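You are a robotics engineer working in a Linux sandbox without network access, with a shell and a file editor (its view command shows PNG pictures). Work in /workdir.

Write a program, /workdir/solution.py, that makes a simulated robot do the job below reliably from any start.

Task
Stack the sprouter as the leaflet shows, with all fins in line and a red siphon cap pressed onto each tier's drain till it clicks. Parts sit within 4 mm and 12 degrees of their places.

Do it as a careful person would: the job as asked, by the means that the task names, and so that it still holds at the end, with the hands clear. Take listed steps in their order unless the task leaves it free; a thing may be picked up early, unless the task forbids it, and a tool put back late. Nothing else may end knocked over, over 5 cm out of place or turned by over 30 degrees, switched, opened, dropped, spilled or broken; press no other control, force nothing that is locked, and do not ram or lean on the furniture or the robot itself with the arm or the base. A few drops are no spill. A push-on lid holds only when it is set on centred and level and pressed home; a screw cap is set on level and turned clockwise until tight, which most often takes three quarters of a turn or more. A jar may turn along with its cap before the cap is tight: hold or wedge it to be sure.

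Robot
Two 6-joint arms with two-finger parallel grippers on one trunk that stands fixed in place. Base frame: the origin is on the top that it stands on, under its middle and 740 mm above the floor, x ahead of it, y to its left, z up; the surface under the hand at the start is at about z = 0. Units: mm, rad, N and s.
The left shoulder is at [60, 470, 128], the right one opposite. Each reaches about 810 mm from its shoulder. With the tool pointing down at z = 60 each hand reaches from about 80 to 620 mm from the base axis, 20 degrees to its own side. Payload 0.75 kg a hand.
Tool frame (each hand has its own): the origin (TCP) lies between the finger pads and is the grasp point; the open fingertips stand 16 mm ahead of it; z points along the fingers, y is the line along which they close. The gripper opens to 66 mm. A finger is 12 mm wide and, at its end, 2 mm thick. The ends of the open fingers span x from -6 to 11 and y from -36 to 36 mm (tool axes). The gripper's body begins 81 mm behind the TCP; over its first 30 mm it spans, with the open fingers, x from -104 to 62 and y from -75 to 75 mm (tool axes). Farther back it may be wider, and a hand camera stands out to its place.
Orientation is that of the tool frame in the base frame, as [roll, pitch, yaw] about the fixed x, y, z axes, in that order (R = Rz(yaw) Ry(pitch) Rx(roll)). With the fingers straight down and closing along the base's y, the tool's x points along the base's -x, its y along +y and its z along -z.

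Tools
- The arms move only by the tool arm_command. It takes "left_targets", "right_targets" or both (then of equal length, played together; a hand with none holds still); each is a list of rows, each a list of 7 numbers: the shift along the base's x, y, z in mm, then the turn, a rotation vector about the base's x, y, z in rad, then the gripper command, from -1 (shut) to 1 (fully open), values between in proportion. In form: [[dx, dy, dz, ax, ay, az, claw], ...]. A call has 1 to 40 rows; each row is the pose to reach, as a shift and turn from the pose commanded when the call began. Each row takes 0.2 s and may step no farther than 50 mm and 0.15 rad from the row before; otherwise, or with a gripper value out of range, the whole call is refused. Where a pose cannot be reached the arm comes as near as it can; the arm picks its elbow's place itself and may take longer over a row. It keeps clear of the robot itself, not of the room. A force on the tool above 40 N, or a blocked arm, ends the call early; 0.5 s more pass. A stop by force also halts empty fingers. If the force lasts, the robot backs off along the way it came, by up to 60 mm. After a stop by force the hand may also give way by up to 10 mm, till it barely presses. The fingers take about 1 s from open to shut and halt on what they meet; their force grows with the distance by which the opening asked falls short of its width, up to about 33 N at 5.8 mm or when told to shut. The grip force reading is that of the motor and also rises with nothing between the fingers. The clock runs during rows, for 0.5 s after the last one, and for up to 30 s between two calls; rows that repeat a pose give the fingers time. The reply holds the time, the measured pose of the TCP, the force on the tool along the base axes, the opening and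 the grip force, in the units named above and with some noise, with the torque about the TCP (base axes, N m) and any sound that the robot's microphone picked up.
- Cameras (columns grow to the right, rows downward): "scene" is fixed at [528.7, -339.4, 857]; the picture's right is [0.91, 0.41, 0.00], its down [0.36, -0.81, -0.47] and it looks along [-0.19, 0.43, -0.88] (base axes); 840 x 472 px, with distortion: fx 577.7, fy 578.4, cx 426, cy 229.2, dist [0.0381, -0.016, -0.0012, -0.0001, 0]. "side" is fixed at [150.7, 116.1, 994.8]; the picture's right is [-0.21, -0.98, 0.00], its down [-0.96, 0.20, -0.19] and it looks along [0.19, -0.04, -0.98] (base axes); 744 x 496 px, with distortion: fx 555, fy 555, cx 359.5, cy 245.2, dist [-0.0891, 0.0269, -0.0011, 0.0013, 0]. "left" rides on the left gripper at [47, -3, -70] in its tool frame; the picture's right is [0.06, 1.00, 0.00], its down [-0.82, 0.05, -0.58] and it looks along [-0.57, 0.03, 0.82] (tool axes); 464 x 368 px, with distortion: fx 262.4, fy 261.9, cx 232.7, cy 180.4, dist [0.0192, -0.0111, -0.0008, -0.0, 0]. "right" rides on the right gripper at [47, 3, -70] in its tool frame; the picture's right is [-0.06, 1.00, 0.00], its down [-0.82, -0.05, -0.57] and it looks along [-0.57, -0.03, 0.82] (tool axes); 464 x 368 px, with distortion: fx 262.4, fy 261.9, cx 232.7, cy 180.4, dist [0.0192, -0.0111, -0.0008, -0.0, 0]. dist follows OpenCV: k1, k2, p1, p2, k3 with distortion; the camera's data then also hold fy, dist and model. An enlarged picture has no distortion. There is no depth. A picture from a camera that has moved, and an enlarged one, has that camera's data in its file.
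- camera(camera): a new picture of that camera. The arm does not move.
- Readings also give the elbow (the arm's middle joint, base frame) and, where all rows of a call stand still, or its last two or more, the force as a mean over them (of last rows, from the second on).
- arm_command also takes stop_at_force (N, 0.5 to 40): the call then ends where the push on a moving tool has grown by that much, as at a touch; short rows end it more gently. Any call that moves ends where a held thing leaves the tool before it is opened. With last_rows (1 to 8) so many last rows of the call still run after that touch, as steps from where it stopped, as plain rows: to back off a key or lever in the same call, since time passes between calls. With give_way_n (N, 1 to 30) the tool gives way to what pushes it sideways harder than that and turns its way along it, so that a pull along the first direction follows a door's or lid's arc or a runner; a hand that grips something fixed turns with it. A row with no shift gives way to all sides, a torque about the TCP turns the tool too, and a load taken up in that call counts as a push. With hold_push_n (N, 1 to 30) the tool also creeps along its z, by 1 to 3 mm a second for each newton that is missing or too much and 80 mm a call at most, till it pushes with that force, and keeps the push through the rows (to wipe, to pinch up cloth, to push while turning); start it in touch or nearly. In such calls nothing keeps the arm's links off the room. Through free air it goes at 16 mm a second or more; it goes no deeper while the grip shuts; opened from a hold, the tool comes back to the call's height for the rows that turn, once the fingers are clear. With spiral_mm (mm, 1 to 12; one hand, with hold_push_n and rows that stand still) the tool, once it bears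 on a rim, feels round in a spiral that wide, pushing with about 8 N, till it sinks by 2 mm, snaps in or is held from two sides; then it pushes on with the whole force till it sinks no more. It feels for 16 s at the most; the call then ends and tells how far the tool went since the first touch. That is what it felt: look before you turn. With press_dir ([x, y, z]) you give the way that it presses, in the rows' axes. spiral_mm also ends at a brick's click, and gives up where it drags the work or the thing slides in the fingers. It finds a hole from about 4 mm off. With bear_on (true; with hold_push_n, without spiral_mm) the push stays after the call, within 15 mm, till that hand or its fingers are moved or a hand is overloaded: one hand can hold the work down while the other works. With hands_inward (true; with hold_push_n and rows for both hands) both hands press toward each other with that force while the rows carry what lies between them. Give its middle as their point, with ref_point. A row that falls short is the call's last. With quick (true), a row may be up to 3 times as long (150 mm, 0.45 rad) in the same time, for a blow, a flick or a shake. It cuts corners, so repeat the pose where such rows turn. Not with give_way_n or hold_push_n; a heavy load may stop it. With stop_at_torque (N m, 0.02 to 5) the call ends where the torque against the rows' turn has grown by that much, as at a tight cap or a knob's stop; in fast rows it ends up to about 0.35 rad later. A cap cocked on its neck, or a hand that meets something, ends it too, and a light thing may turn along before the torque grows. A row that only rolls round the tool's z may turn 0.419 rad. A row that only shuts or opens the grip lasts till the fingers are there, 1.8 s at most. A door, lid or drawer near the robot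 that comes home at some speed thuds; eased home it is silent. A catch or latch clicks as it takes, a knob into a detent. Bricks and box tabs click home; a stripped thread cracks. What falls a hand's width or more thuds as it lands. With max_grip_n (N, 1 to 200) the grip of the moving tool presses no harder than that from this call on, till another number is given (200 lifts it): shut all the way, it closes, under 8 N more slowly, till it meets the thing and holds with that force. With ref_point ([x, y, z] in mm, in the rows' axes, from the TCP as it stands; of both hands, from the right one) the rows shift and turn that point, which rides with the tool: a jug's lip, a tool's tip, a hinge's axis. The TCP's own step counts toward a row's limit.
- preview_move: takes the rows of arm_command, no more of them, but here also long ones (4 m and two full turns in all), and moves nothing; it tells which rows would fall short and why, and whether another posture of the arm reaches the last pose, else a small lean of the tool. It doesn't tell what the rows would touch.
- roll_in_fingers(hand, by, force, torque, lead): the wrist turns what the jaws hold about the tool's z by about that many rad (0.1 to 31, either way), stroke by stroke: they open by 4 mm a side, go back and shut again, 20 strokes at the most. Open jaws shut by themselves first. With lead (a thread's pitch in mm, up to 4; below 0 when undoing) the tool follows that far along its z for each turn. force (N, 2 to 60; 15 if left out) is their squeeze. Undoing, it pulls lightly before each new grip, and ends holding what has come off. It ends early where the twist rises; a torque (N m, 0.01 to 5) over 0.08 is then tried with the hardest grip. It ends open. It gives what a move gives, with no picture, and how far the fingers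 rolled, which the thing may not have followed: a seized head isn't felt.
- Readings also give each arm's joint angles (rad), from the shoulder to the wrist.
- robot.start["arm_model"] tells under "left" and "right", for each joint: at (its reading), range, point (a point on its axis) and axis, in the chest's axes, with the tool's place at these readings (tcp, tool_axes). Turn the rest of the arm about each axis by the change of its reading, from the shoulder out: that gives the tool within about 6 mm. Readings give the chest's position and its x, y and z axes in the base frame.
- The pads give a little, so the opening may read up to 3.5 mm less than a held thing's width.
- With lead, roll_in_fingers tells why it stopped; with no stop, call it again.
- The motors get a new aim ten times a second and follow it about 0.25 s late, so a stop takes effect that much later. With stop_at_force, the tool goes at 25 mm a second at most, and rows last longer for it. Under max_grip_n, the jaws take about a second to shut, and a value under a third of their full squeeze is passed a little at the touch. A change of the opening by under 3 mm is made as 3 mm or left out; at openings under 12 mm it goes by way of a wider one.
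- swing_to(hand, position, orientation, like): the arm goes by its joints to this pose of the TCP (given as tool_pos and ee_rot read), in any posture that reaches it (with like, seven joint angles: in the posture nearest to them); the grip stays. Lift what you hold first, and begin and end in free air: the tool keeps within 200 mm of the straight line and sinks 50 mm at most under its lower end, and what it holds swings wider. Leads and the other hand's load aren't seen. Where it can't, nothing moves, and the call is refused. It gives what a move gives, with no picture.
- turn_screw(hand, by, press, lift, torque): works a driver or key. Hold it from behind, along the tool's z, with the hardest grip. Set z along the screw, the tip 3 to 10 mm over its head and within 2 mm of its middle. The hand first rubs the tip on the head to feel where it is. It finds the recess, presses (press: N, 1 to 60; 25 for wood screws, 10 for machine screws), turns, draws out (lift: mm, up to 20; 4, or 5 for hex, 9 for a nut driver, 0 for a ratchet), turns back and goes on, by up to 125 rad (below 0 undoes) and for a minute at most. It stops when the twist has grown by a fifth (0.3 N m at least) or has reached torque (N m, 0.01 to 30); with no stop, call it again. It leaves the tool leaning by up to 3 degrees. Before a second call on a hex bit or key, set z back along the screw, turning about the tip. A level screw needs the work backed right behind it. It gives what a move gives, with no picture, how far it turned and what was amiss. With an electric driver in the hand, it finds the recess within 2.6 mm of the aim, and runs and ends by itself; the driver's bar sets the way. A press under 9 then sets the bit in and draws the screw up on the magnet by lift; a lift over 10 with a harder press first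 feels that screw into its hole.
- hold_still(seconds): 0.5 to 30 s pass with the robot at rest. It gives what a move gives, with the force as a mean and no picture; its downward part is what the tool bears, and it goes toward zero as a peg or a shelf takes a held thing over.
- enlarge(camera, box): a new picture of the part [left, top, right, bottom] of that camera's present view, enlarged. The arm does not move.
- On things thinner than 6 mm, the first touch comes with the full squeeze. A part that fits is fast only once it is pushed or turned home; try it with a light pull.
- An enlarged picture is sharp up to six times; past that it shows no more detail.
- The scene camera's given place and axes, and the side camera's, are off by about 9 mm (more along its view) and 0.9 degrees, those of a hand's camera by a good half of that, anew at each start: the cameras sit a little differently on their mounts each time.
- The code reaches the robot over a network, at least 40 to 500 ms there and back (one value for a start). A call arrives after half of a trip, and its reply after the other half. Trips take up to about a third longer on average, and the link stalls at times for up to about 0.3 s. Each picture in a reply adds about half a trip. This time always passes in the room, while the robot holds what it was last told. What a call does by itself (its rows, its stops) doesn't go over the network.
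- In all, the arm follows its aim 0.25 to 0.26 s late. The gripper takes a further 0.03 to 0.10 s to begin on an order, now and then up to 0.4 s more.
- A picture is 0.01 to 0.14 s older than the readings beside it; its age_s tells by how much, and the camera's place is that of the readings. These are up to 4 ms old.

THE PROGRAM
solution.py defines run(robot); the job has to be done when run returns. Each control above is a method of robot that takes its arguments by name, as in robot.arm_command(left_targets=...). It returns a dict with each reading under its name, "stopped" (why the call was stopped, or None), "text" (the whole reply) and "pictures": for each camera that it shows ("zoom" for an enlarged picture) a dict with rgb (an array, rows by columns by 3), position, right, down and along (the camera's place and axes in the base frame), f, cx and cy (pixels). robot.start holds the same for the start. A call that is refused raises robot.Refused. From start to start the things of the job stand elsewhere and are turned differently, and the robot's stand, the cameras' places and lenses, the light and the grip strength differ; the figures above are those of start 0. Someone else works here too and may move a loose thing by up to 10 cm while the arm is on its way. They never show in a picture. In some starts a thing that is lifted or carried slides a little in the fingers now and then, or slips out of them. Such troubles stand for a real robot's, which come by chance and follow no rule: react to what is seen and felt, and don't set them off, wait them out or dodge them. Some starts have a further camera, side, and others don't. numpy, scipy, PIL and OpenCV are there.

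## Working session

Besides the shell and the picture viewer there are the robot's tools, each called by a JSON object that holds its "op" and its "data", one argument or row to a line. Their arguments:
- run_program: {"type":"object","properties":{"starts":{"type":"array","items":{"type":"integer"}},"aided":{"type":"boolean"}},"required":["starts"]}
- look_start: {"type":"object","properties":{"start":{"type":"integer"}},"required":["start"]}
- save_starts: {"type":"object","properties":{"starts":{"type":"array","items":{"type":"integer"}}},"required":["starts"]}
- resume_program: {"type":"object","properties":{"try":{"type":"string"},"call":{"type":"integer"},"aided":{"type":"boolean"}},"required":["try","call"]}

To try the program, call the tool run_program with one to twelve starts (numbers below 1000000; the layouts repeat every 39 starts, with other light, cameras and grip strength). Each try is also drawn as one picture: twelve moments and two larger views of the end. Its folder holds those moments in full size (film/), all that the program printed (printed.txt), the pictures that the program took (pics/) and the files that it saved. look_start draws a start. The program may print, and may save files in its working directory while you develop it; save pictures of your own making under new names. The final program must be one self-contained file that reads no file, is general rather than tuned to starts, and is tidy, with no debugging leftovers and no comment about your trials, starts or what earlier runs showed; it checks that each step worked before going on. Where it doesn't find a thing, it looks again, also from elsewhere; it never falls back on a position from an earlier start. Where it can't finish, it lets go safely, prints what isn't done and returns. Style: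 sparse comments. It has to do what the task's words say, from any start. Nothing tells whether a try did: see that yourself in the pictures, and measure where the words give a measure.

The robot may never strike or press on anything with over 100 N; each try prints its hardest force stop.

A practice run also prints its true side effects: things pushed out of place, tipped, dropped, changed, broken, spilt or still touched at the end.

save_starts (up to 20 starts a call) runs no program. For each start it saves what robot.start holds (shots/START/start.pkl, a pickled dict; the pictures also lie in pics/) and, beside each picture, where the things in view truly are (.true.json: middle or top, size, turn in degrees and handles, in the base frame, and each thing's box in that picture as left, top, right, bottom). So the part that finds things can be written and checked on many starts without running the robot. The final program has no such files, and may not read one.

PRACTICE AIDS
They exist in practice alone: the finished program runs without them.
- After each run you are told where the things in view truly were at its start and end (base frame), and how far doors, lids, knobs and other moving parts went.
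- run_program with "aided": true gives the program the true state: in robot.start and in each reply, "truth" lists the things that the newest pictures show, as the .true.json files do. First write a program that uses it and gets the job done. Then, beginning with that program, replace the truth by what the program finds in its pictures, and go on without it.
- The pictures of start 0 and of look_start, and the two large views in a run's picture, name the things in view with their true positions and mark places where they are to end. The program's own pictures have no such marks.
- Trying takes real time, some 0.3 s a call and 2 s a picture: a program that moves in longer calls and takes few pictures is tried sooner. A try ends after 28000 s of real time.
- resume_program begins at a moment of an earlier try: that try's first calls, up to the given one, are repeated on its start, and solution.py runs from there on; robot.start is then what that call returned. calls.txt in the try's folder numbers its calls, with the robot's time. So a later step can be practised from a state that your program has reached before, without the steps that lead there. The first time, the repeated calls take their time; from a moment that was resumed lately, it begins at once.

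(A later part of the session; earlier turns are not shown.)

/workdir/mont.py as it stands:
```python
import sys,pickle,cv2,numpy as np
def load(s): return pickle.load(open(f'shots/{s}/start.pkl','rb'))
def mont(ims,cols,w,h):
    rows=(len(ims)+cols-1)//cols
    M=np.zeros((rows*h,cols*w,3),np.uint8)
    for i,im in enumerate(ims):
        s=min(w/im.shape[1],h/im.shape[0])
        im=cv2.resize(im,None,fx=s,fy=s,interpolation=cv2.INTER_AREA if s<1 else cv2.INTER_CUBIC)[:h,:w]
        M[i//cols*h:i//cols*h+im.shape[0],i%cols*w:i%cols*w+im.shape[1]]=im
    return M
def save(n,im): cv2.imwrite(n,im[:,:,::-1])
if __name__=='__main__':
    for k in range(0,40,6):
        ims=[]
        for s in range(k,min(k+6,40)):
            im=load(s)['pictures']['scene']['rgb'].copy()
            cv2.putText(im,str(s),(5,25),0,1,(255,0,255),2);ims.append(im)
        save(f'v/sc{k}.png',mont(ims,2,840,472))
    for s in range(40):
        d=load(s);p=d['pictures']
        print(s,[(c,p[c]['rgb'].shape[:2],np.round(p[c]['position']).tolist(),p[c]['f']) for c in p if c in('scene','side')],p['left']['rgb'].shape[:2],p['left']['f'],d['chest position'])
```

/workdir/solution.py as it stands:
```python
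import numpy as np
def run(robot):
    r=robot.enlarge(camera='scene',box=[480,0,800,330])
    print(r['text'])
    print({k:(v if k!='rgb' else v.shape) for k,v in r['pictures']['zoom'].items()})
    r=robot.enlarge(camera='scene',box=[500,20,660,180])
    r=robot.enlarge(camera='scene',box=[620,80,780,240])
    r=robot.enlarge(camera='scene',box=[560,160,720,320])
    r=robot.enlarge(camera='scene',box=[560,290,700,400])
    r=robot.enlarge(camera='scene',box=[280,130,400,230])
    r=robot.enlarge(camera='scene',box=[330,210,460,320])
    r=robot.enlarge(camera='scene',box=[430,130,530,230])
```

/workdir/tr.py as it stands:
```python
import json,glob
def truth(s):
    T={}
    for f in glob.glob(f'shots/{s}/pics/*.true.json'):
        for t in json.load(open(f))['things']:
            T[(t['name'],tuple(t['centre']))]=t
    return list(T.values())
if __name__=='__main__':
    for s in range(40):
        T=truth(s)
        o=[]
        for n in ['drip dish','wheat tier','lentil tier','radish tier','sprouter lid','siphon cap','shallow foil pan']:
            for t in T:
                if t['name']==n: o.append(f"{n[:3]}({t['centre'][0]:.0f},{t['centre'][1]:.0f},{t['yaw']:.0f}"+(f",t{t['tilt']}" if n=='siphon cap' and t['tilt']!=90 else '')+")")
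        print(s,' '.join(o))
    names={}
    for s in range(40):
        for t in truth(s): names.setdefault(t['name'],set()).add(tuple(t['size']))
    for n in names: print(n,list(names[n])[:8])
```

{"op": "run_program", "data": {
  "starts": [3]
}}

```text
start 3: the program ran to its end; ended at 1 s after 8 calls; force stops 0; side effects: none; picture: runs/003_start3/film.png
truly, at the start (base frame, mm): drip dish middle [285.0, 129.0, 20.0], turned -91.0 degrees; wheat tier middle [306.0, -78.0, 21.0], turned -69.0 degrees; lentil tier middle [475.0, 194.0, 21.0], turned -40.0 degrees; radish tier middle [261.0, 330.0, 21.0], turned 165.0 degrees; sprouter lid middle [491.0, 20.0, 17.0], turned -90.0 degrees; siphon cap middle [578.0, -151.0, 9.0], turned 20.0 degrees; siphon cap middle [484.0, -135.0, 9.0], turned 169.0 degrees; siphon cap middle [492.0, 323.0, 9.0], turned 116.0 degrees; pineapple cube middle [319.0, -255.0, 25.0], turned -89.0 degrees; carrot stub middle [382.0, -254.0, 19.0], turned -89.0 degrees; cucumber round middle [445.0, -252.0, 24.0], turned -69.0 degrees; pineapple cube middle [318.0, -326.0, 25.0], turned -66.0 degrees; kale floret middle [510.0, -252.0, 23.0], turned -85.0 degrees; carrot stub middle [381.0, -325.0, 19.0], turned -111.0 degrees; shallow foil pan middle [382.0, -325.0, 11.0], turned -90.0 degrees; apple wedge middle [253.0, -326.0, 18.0], turned -108.0 degrees
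truly, at the end (base frame, mm): drip dish middle [285.0, 129.0, 20.0], turned -91.0 degrees; wheat tier middle [306.0, -78.0, 21.0], turned -69.0 degrees; lentil tier middle [475.0, 194.0, 21.0], turned -40.0 degrees; radish tier middle [261.0, 330.0, 21.0], turned 165.0 degrees; sprouter lid middle [491.0, 20.0, 17.0], turned -90.0 degrees; siphon cap middle [578.0, -151.0, 9.0], turned 20.0 degrees; siphon cap middle [484.0, -135.0, 9.0], turned 169.0 degrees; siphon cap middle [492.0, 323.0, 9.0], turned 116.0 degrees; pineapple cube middle [319.0, -255.0, 25.0], turned -89.0 degrees; carrot stub middle [382.0, -254.0, 19.0], turned -89.0 degrees; cucumber round middle [445.0, -252.0, 24.0], turned -69.0 degrees; pineapple cube middle [318.0, -326.0, 25.0], turned -66.0 degrees; kale floret middle [510.0, -252.0, 23.0], turned -85.0 degrees; carrot stub middle [381.0, -325.0, 19.0], turned -111.0 degrees; shallow foil pan middle [382.0, -325.0, 11.0], turned -90.0 degrees; apple wedge middle [253.0, -326.0, 18.0], turned -108.0 degrees
1.45 times; it has an f, cx and cy of its own
{'position': array([  86.6, -399.8,  838.1]), 'right': array([ 0.9021, -0.4315,  0.    ]), 'down': array([-0.3414, -0.7136, -0.6117]), 'along': array([ 0.264 ,  0.5518, -0.7911]), 'f': 925.8, 'cx': 219.5, 'cy': 328.9, 'age_s': 0.061, 'rgb': (475, 840, 3)}
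```

```bash
cd /workdir; ls -R runs/003_start3; cat runs/003_start3/printed.txt runs/003_start3/calls.txt; python3 -c "
from mont import *
import glob
fs=sorted(glob.glob('runs/003_start3/pics/*zoom.png'))
print(fs)
ims=[cv2.imread(f)[:,:,::-1] for f in fs]
print([i.shape for i in ims])
save('v/a.png',mont(ims,2,840,475))"
```

```text
runs/003_start3:
calls.txt
film
film.png
pics
printed.txt
solution.py

runs/003_start3/film:
00_0s.png
01_0s.png
02_0s.png
03_0s.png
04_0s.png
05_0s.png
06_1s.png
07_1s.png
08_1s.png
09_1s.png
10_1s.png
11_1s.png

runs/003_start3/pics:
000_left.json
000_left.png
000_right.json
000_right.png
000_scene.json
000_scene.png
000_side.json
000_side.png
001_zoom.json
001_zoom.png
002_zoom.json
002_zoom.png
003_zoom.json
003_zoom.png
004_zoom.json
004_zoom.png
005_zoom.json
005_zoom.png
006_zoom.json
006_zoom.png
007_zoom.json
007_zoom.png
008_zoom.json
008_zoom.png
1.45 times; it has an f, cx and cy of its own
{'position': array([  86.6, -399.8,  838.1]), 'right': array([ 0.9021, -0.4315,  0.    ]), 'down': array([-0.3414, -0.7136, -0.6117]), 'along': array([ 0.264 ,  0.5518, -0.7911]), 'f': 925.8, 'cx': 219.5, 'cy': 328.9, 'age_s': 0.061, 'rgb': (475, 840, 3)}
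1 0.1 s enlarge
2 0.2 s enlarge
3 0.4 s enlarge
4 0.5 s enlarge
5 0.6 s enlarge
6 0.8 s enlarge
7 0.9 s enlarge
8 1.0 s enlarge
['runs/003_start3/pics/001_zoom.png', 'runs/003_start3/pics/002_zoom.png', 'runs/003_start3/pics/003_zoom.png', 'runs/003_start3/pics/004_zoom.png', 'runs/003_start3/pics/005_zoom.png', 'runs/003_start3/pics/006_zoom.png', 'runs/003_start3/pics/007_zoom.png', 'runs/003_start3/pics/008_zoom.png']
[(475, 840, 3), (475, 840, 3), (475, 840, 3), (475, 840, 3), (475, 840, 3), (475, 840, 3), (475, 840, 3), (475, 840, 3)]
```

View /workdir/v/a.png

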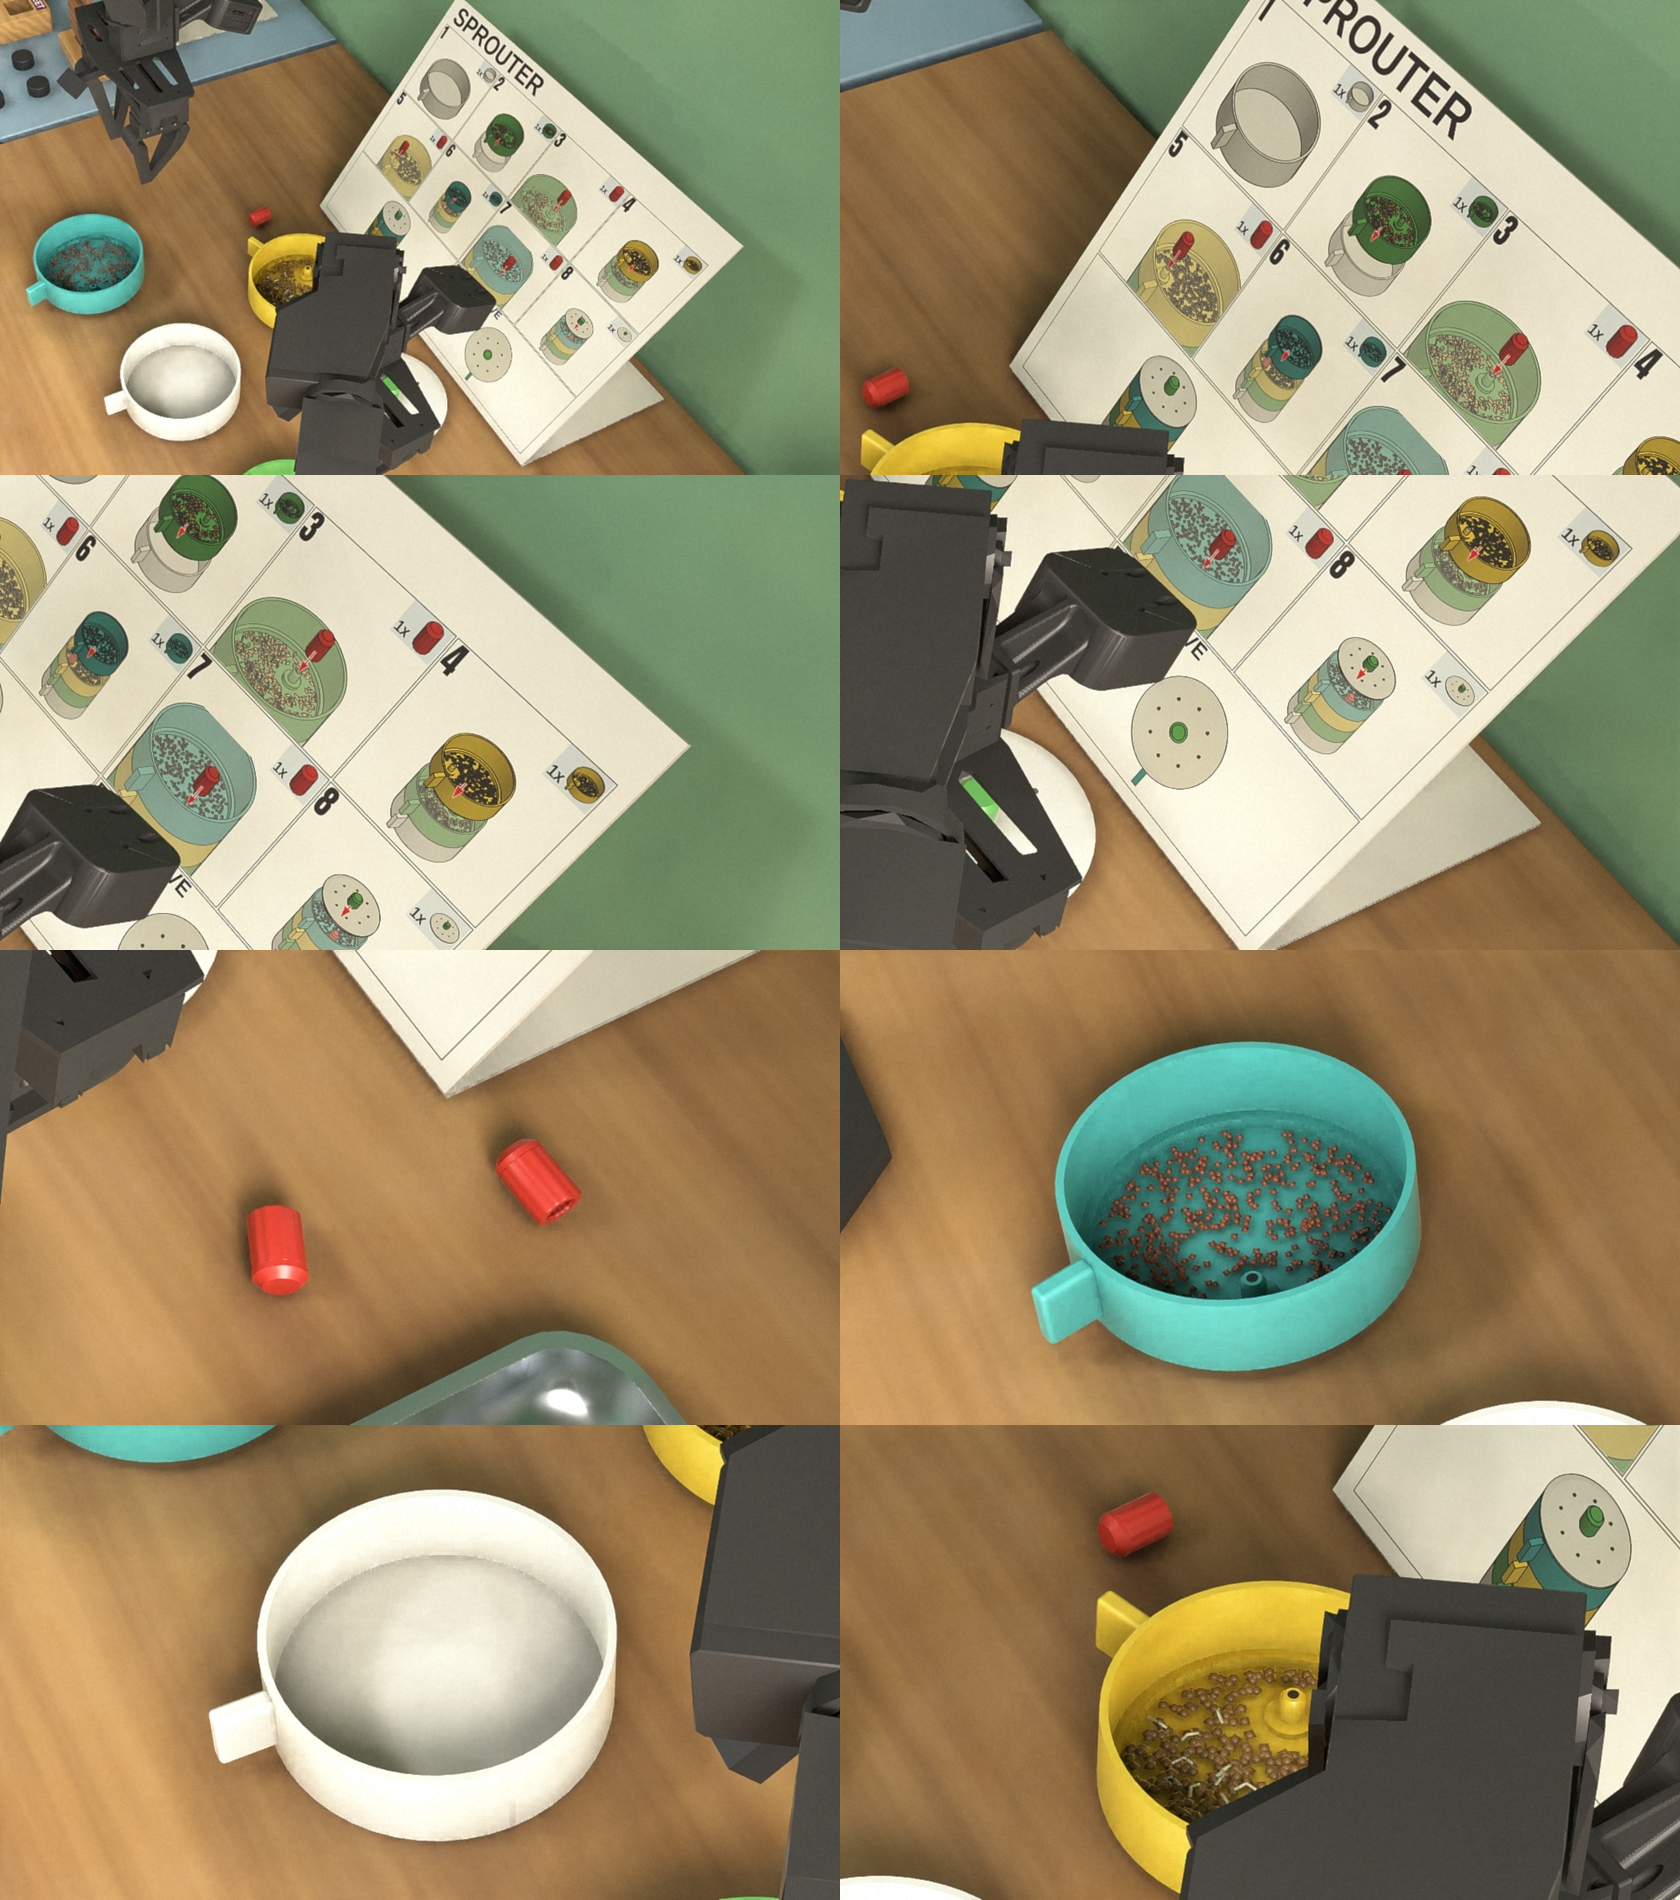

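```bash
cd /workdir; cat > cam.py <<'E'
import numpy as np,cv2
def project(p,P):
    P=np.atleast_2d(P).astype(float)-p['position']
    x=P@p['right'];y=P@p['down'];z=P@p['along']
    x=x/z;y=y/z
    d=p.get('dist')
    if d is not None:
        k1,k2,p1,p2,k3=d;r2=x*x+y*y;g=1+k1*r2+k2*r2*r2+k3*r2**3
        x,y=x*g+2*p1*x*y+p2*(r2+2*x*x),y*g+p1*(r2+2*y*y)+2*p2*x*y
    return np.c_[p['cx']+p['f']*x,p['cy']+p.get('fy',p['f'])*y]
def topdown(p,z,x0=50,x1=700,y0=-300,y1=550,s=1):
    X,Y=np.meshgrid(np.arange(x1,x0,-s),np.arange(y1,y0,-s),indexing='ij')
    uv=project(p,np.c_[X.ravel(),Y.ravel(),np.full(X.size,z)]).astype(np.float32)
    return cv2.remap(p['rgb'],uv[:,0].reshape(X.shape),uv[:,1].reshape(X.shape),cv2.INTER_LINEAR)
E
python3 -c "
from mont import *
from cam import *
from tr import truth
for k in (0,20):
  ims=[]
  for s in range(k,k+20):
    im=topdown(load(s)['pictures']['scene'],20,0,850,-350,600,2)
    cv2.putText(im,str(s),(5,25),0,1,(255,0,255),2);ims.append(im)
  save(f'v/td{k}.png',mont(ims,4,475,425))
for s in range(40):
  print(s,[ (t['centre'],t['yaw']) for t in truth(s) if 'leaflet' in t['name']])
"
```

```text
0 []
1 [([669.0, 100.0, 133.0], -90.0)]
2 []
3 []
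4 []
5 []
6 []
7 []
8 []
9 []
10 []
11 []
12 []
13 []
14 []
15 []
16 []
17 []
18 []
19 []
20 []
21 []
22 []
23 []
24 []
25 []
26 []
27 []
28 [([669.0, 100.0, 133.0], -90.0)]
29 []
30 []
31 [([669.0, 100.0, 133.0], -90.0)]
32 []
33 []
34 []
35 []
36 []
37 []
38 []
39 []
```

View /workdir/v/td0.png

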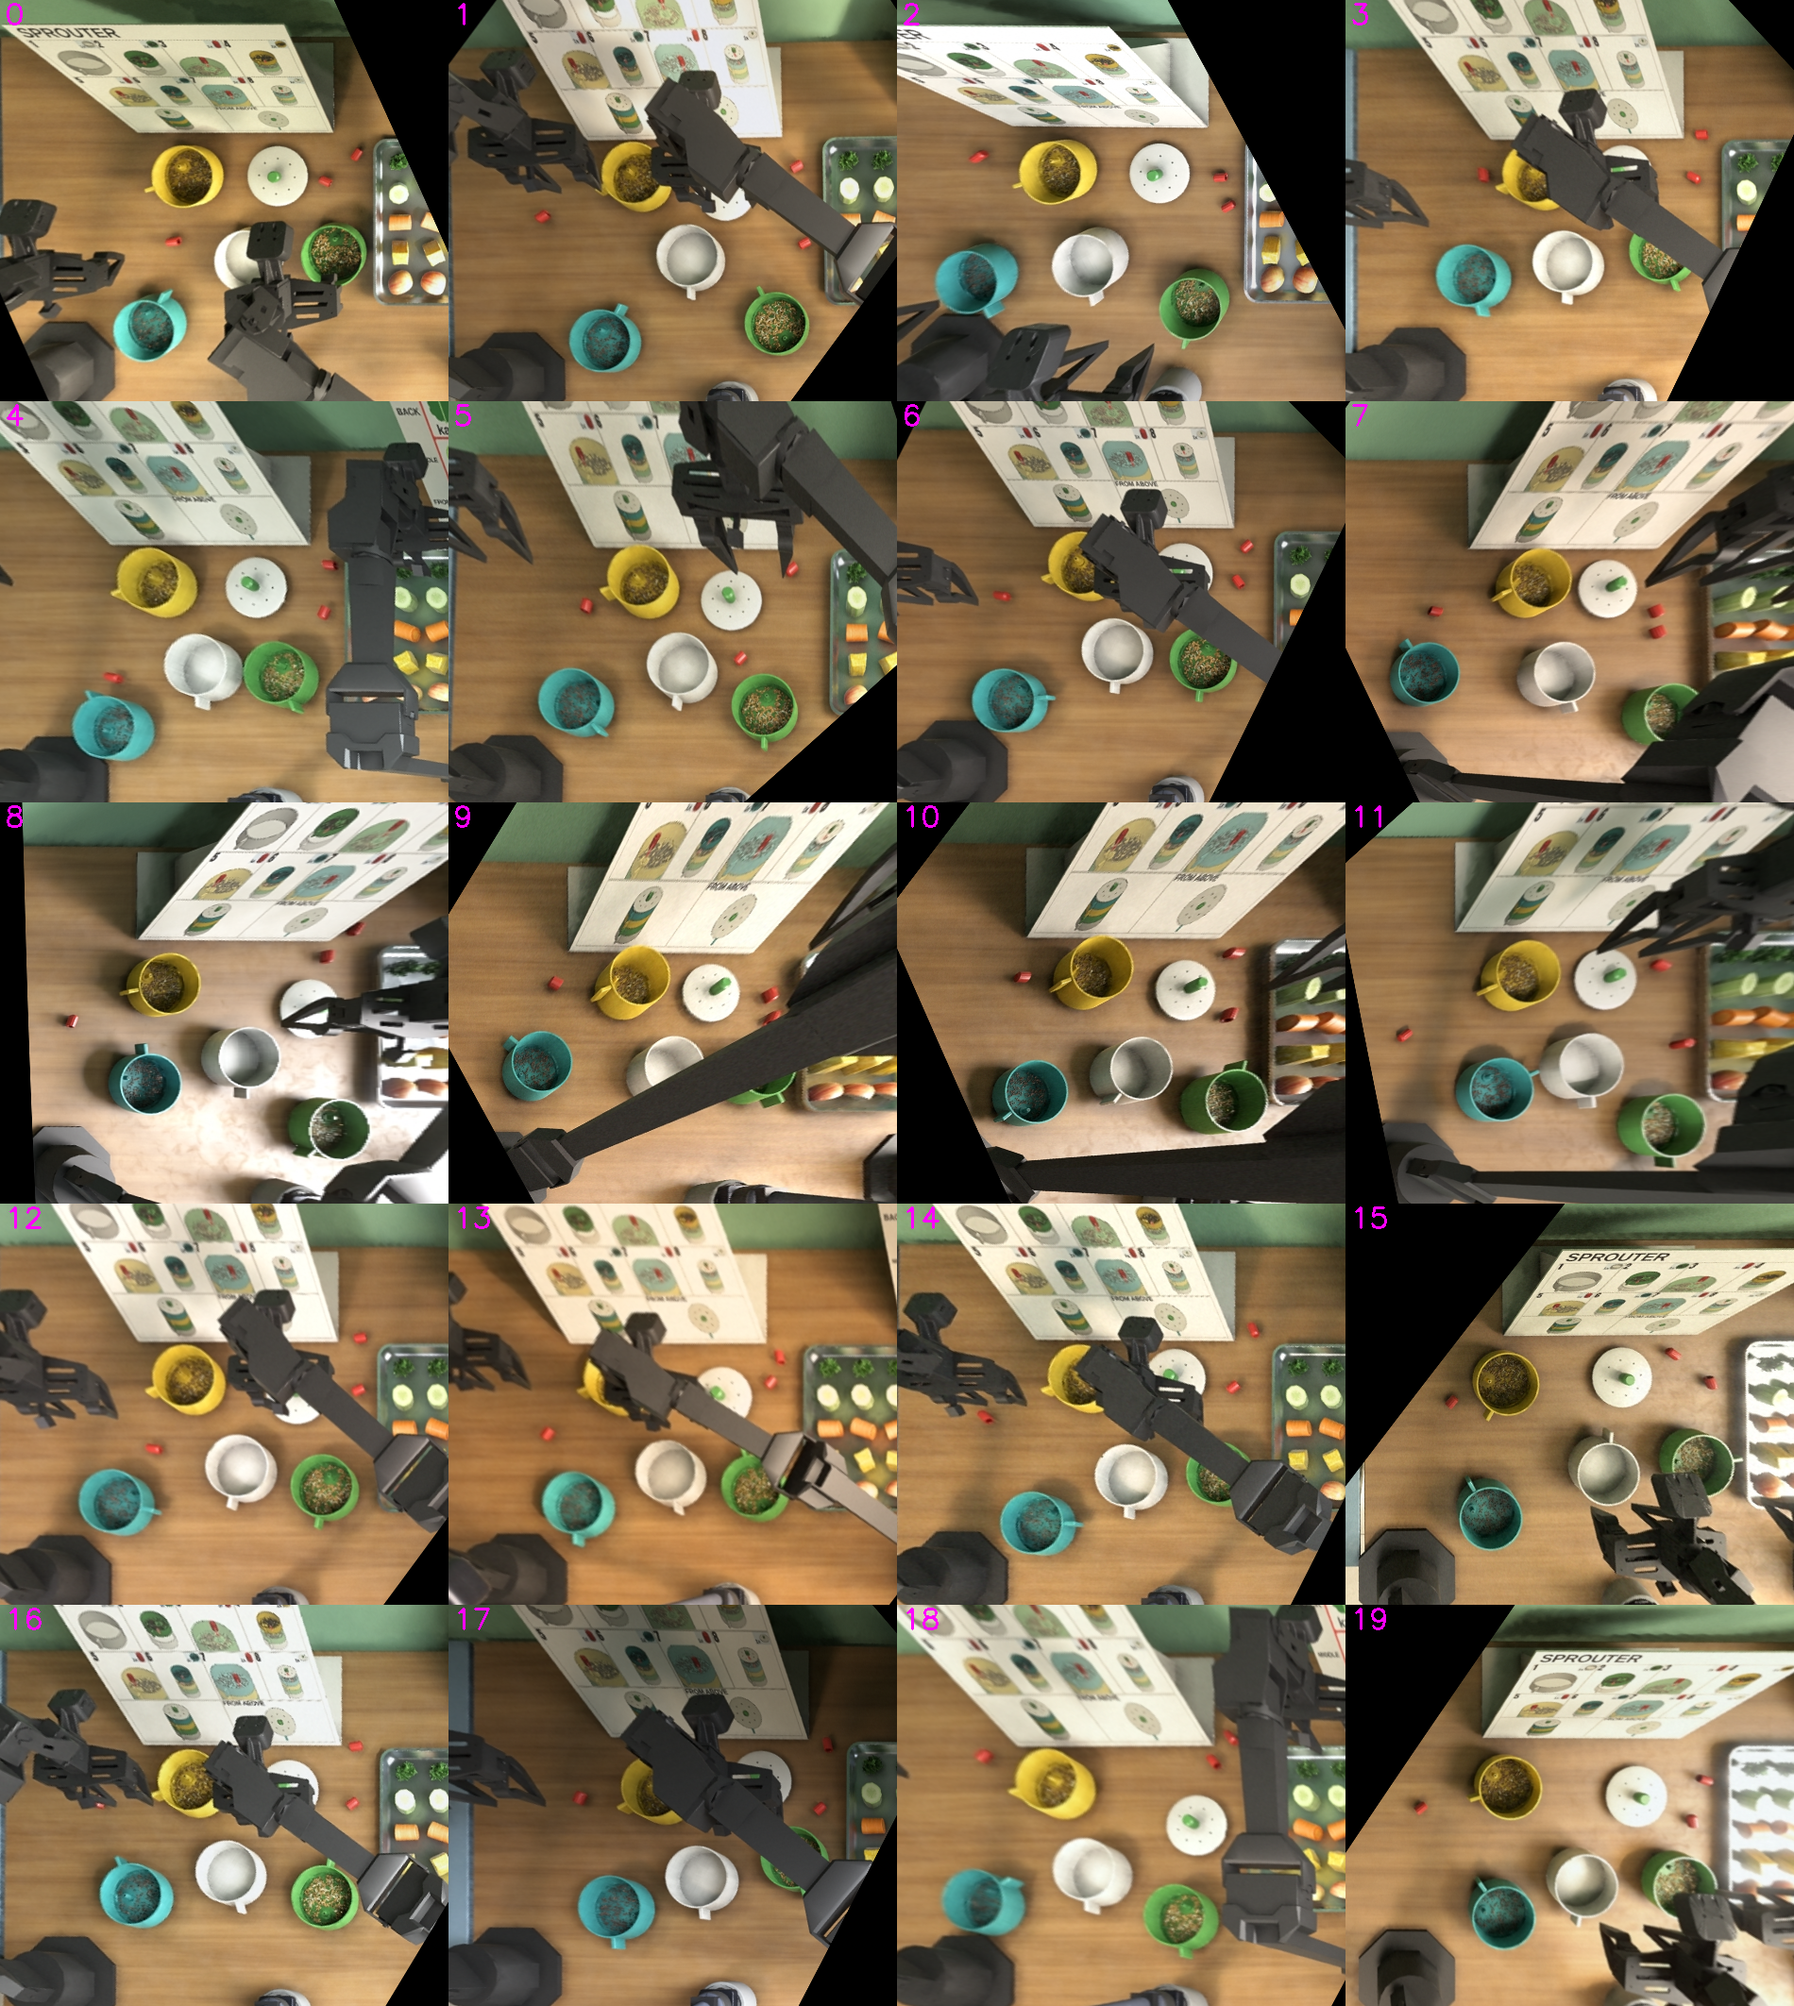

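View /workdir/v/td20.png

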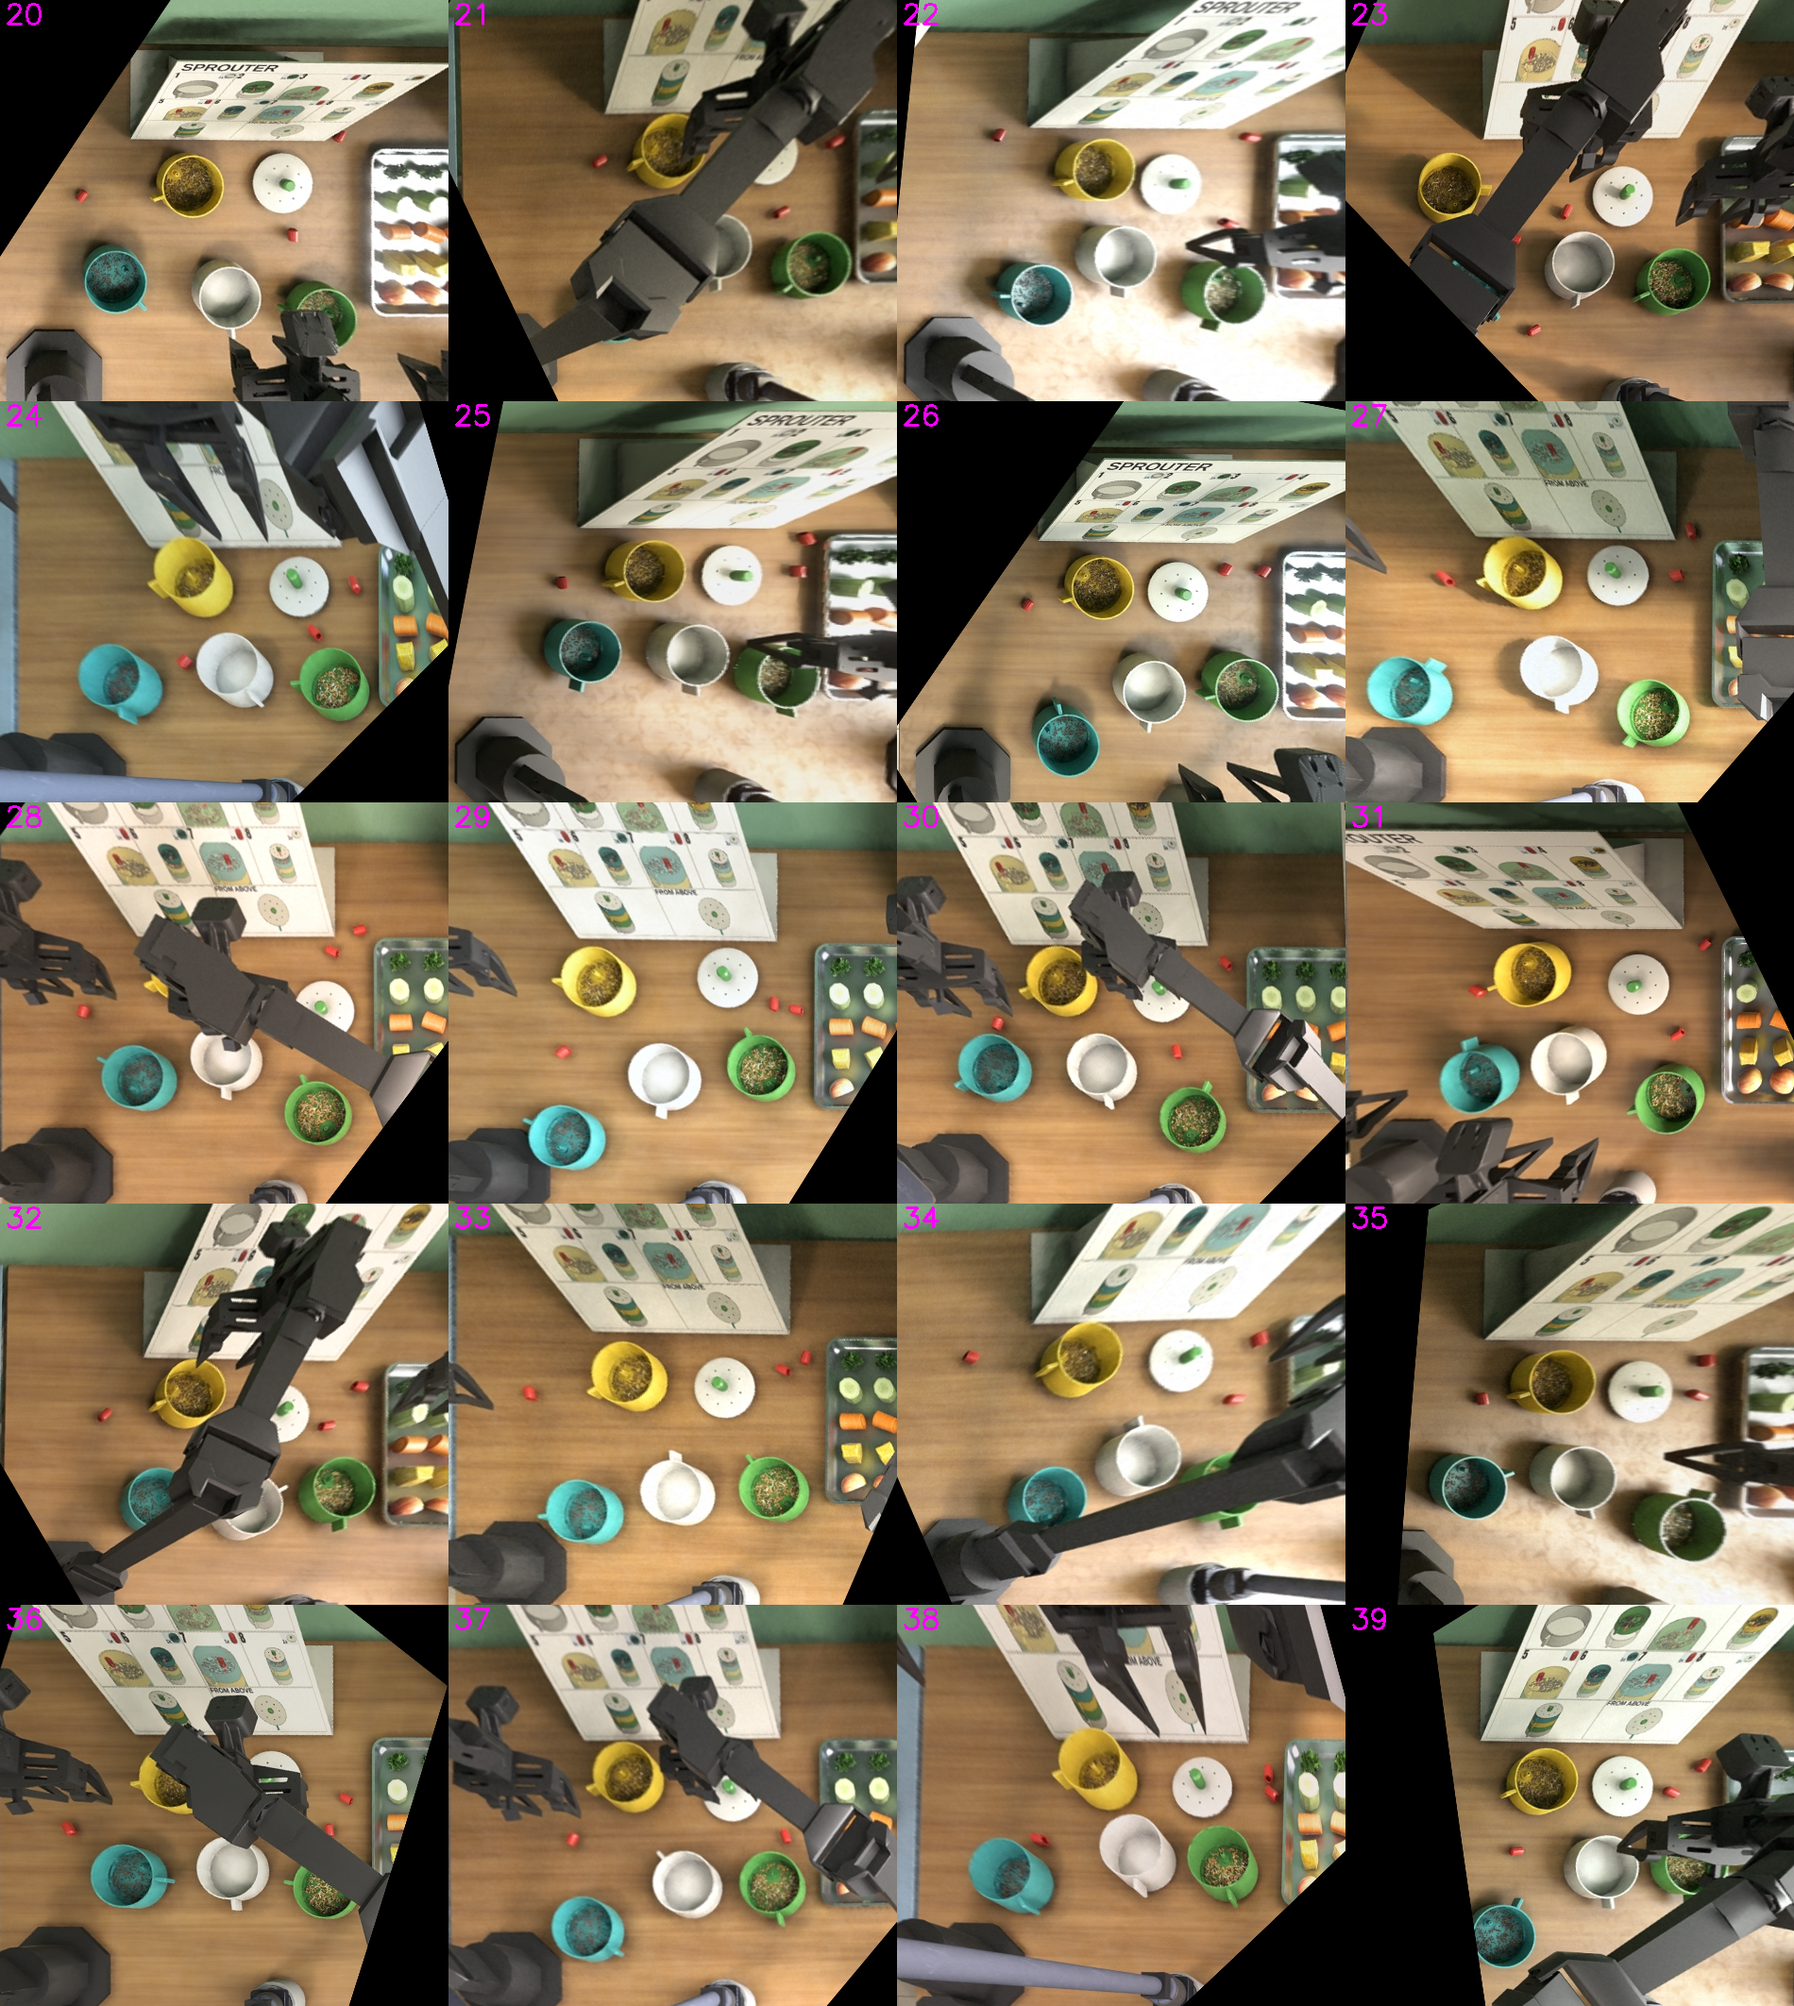

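```bash
cd /workdir
cat > dev.py <<'E'
import numpy as np, time, pickle, math
from scipy.spatial.transform import Rotation as Rot
LOG=[]
def rec(tag,r):
    LOG.append((tag,{k:v for k,v in r.items() if k!='arm_model' or tag=='start'}))
    return r
def dump():
    pickle.dump(LOG,open('log.pkl','wb'))
def pose(r,h): return np.array(r[h+'_tool_pos'],float),Rot.from_euler('xyz',r[h+'_ee_rot']).as_matrix()
def tool(yaw,tilt=0):
    return (Rot.from_euler('z',yaw,degrees=True)*Rot.from_euler('y',-tilt,degrees=True)).as_matrix()@np.diag([-1.,1,-1])
class D:
    def __init__(s,robot):
        s.robot=robot;s.r=rec('start',robot.start)
        s.cmd={h:pose(s.r,h) for h in('left','right')};s.g={'left':1,'right':1}
    def go(s,h,p=None,R=None,g=None,step=30,hold=1,tag='',**kw):
        p0,R0=s.cmd[h]
        p=p0 if p is None else np.array(p,float);R=R0 if R is None else R
        if g is not None:s.g[h]=g
        rv=Rot.from_matrix(R@R0.T).as_rotvec();d=p-p0
        n=max(1,int(np.ceil(max(np.linalg.norm(d)/step,np.linalg.norm(rv)/0.13))))
        rows=[[*(d*min(1,k/n)),*(rv*min(1,k/n)),s.g[h]] for k in range(1,n+1+hold)]
        t=time.time()
        s.r=rec(tag,s.robot.arm_command(**{h+'_targets':[[float(x) for x in r] for r in rows]},**kw))
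        s.cmd[h]=(p,R)
        q,Q=pose(s.r,h)
        print(tag,h,'t',s.r['t'],'err',np.round(q-p,1),np.round(np.degrees(Rot.from_matrix(Q@R.T).as_rotvec()),2),'F',s.r[h+'_force'],'gap',s.r[h+'_finger_gap'],s.r['stopped'],list(s.r.get('pictures',{})),round(time.time()-t,2))
        return s.r
    def zoom(s,c,box,tag=''):
        return rec('zoom'+tag,s.robot.enlarge(camera=c,box=box))
E
cat > e1.py <<'E'
def run(robot):
    d=D(robot)
    try:
        r=d.go('left',[300,260,200],tool(0),tag='a');print(r['text'])
        d.go('left',[300,261,200],tag='dy1')
        d.go('left',[300,262,200],tag='dy2')
        d.go('left',[300,264,200],tag='dy4')
        d.go('left',[300,268,200],tag='dy8')
        d.go('left',[300,264,200],tag='dy4')
        d.go('left',[300,260,200],tag='dy0')
        d.go('left',[300,260,190],tag='dz')
        d.go('left',[300,260,200],tag='dz')
        d.go('left',[440,140,260],tool(0,25),tag='leaf')
        d.zoom('left',[60,0,400,270])
        d.go('left',[180,270,100],tool(0),tag='teal')
        d.zoom('left',[130,20,330,180])
        d.go('left',g=-1,hold=6,tag='shut')
        d.zoom('left',[170,100,290,200])
        d.go('left',g=0,hold=4,tag='half')
        t=time.time();r=rec('hold',robot.hold_still(seconds=0.5));print(r['text'],time.time()-t,r.get('pictures'))
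        t=time.time();r=rec('cam',robot.camera(camera='left'));print(r['text'],time.time()-t)
        r=robot.preview_move(right_targets=[[0,300,-100,0,0,0,1]]);print(r['text'],r.keys())
        t=time.time();r=rec('swing',robot.swing_to(hand='left',position=[300,300,200],orientation=[3.14,0,3.14]));print(r['text'],time.time()-t)
    finally: dump()
E
cat dev.py e1.py > solution.py
```

```text
(no output)
```

{"op": "run_program", "data": {
  "starts": [0],
  "aided": true
}}

```text
start 0: the program ran to its end; ended at 23 s after 20 calls; force stops 0; side effects: none; picture: runs/004_start0/film.png
truly, at the start (base frame, mm): drip dish middle [294.0, 61.0, 20.0], turned -80.0 degrees; wheat tier middle [304.0, -117.0, 21.0], turned -88.0 degrees; lentil tier middle [475.0, 194.0, 21.0], turned -40.0 degrees; radish tier middle [164.0, 266.0, 21.0], turned -56.0 degrees; sprouter lid middle [479.0, 9.0, 17.0], turned -93.0 degrees; siphon cap middle [525.0, -160.0, 9.0], turned 75.0 degrees; siphon cap middle [469.0, -93.0, 9.0], turned -7.0 degrees; siphon cap middle [338.0, 234.0, 9.0], turned 24.0 degrees; pineapple cube middle [319.0, -255.0, 25.0], turned -89.0 degrees; carrot stub middle [381.0, -254.0, 19.0], turned -89.0 degrees; apple wedge middle [253.0, -252.0, 18.0], turned -68.0 degrees; cucumber round middle [445.0, -252.0, 24.0], turned -69.0 degrees; pineapple cube middle [318.0, -326.0, 25.0], turned -66.0 degrees; carrot stub middle [381.0, -325.0, 19.0], turned -111.0 degrees; apple wedge middle [253.0, -326.0, 18.0], turned -108.0 degrees; shallow foil pan middle [382.0, -325.0, 11.0], turned -90.0 degrees
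truly, at the end (base frame, mm): drip dish middle [294.0, 61.0, 20.0], turned -80.0 degrees; wheat tier middle [304.0, -117.0, 21.0], turned -88.0 degrees; lentil tier middle [475.0, 194.0, 21.0], turned -40.0 degrees; radish tier middle [164.0, 266.0, 21.0], turned -56.0 degrees; sprouter lid middle [479.0, 9.0, 17.0], turned -93.0 degrees; siphon cap middle [525.0, -160.0, 9.0], turned 75.0 degrees; siphon cap middle [469.0, -93.0, 9.0], turned -7.0 degrees; siphon cap middle [338.0, 234.0, 9.0], turned 24.0 degrees; pineapple cube middle [319.0, -255.0, 25.0], turned -89.0 degrees; carrot stub middle [381.0, -254.0, 19.0], turned -89.0 degrees; apple wedge middle [253.0, -252.0, 18.0], turned -68.0 degrees; cucumber round middle [445.0, -252.0, 24.0], turned -69.0 degrees; pineapple cube middle [318.0, -326.0, 25.0], turned -66.0 degrees; carrot stub middle [381.0, -325.0, 19.0], turned -111.0 degrees; apple wedge middle [253.0, -326.0, 18.0], turned -108.0 degrees; shallow foil pan middle [382.0, -325.0, 11.0], turned -90.0 degrees
 0.59
dy4 left t 6.6 err [0.6 1.  0.7] [0.09 0.23 0.21] F [0.4, 0.8, -0.5] gap 66.0 None [] 0.89
dy0 left t 7.6 err [-0.6  3.1  1.3] [0.09 0.11 0.21] F [-4.5, 5.5, -2.9] gap 66.0 None [] 0.55
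dz left t 8.6 err [1.4 1.1 5.1] [-0.38 -0.4   0.2 ] F [0.5, -0.2, 3.7] gap 66.0 None [] 0.54
dz left t 9.6 err [-0.3  2.3 -0.5] [0.21 0.17 0.21] F [-3.0, 4.0, -2.9] gap 66.0 None [] 0.5
leaf left t 11.8 err [-1.2  0.2 -4. ] [ 0.19  0.31 -0.12] F [-6.9, 8.8, -5.0] gap 66.0 None [] 1.08
teal left t 15.3 err [2.4 1.8 4.9] [ 0.09 -0.69 -0.03] F [3.8, -5.0, 1.3] gap 66.0 None [] 1.66
shut left t 18.3 err [1.7 1.6 4.4] [-0.21 -0.69  0.09] F [3.2, -4.3, -0.2] gap 0.0 None [] 1.48
half left t 20.4 err [1.2 2.5 4.6] [ 0.09 -0.52  0.09] F [0.1, 1.0, -1.2] gap 33.0 None [] 1.04
t: 21.5
left_tool_pos: [181.2, 272.5, 104.6]
left_ee_rot: [3.14, 0.009, -3.14]
left_force: [0.0, 2.1, -0.3]
left_mean force: [-0.42, 0.72, -0.93]
left_torque: [-0.1, -0.12, -0.01]
left_finger_gap: 33.0
left_grip_force: 0.0
left_joint angles: [1.028, -0.33, 0.0, 2.337, -0.009, 1.131, 1.031]
left_elbow: [38.9, 504.8, 430.7]
right_tool_pos: [326.4, -131.1, 238.5]
right_ee_rot: [-3.122, -0.016, -3.135]
right_force: [-0.6, -1.7, -0.6]
right_mean force: [-1.06, -1.43, -0.77]
right_torque: [0.04, -0.04, 0.01]
right_finger_gap: 66.0
right_grip_force: 0.1
right_joint angles: [0.904, 0.274, 0.0, 1.173, 0.002, 1.721, 0.895]
right_elbow: [146.0, -361.1, 401.1]
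chest position: [-0.2, -0.0, 128.1]
chest axes: [[1.0, 0.0, 0.0], [0.0, 1.0, 0.0], [0.0, 0.0, 1.0]] 0.5580611228942871 {}
taken 0.49696874618530273
right hand would fall short: row 1 (row 1: the arm is stretched; short by 177.0 mm and 0.0 rad; no clear posture reaches the last pose from here) dict_keys(['stopped', 'text', 'right hand would fall short', 'truth', 'pictures'])
t: 23.1
left_tool_pos: [296.9, 301.7, 193.8]
left_ee_rot: [3.129, -0.012, -3.14]
left_force: [-5.8, 3.7, -3.4]
left_torque: [0.0, -0.13, 0.13]
left_finger_gap: 33.0
left_grip_force: 0.0
left_joint angles: [0.621, -0.206, 0.0, 1.913, -0.003, 1.454, 0.623]
left_elbow: [57.0, 472.0, 433.9]
right_tool_pos: [326.4, -131.1, 238.5]
right_ee_rot: [-3.122, -0.016, -3.135]
right_force: [-1.3, -2.1, -0.8]
right_torque: [0.02, -0.02, 0.01]
right_finger_gap: 66.0
right_grip_force: 0.1
right_joint angles: [0.904, 0.274, 0.0, 1.173, 0.002, 1.721, 0.895]
right_elbow: [146.0, -361.1, 401.1]
chest position: [-0.2, -0.0, 128.1]
chest axes: [[1.0, 0.0, 0.0], [0.0, 1.0, 0.0], [0.0, 0.0, 1.0]] 0.7804248332977295
```

```bash
cd /workdir; ls -t runs | head -1; ls runs/$(ls -t runs | head -1) runs/$(ls -t runs | head -1)/pics | tr '\n' ' '
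```

```text
004_start0
runs/004_start0: calls.txt film film.png log.pkl pics printed.txt solution.py  runs/004_start0/pics: 000_left.json 000_left.png 000_right.json 000_right.png 000_scene.json 000_scene.png 000_side.json 000_side.png 013_zoom.json 013_zoom.png 015_zoom.json 015_zoom.png 018_zoom.json 018_zoom.png 021_left.json 021_left.png 
```

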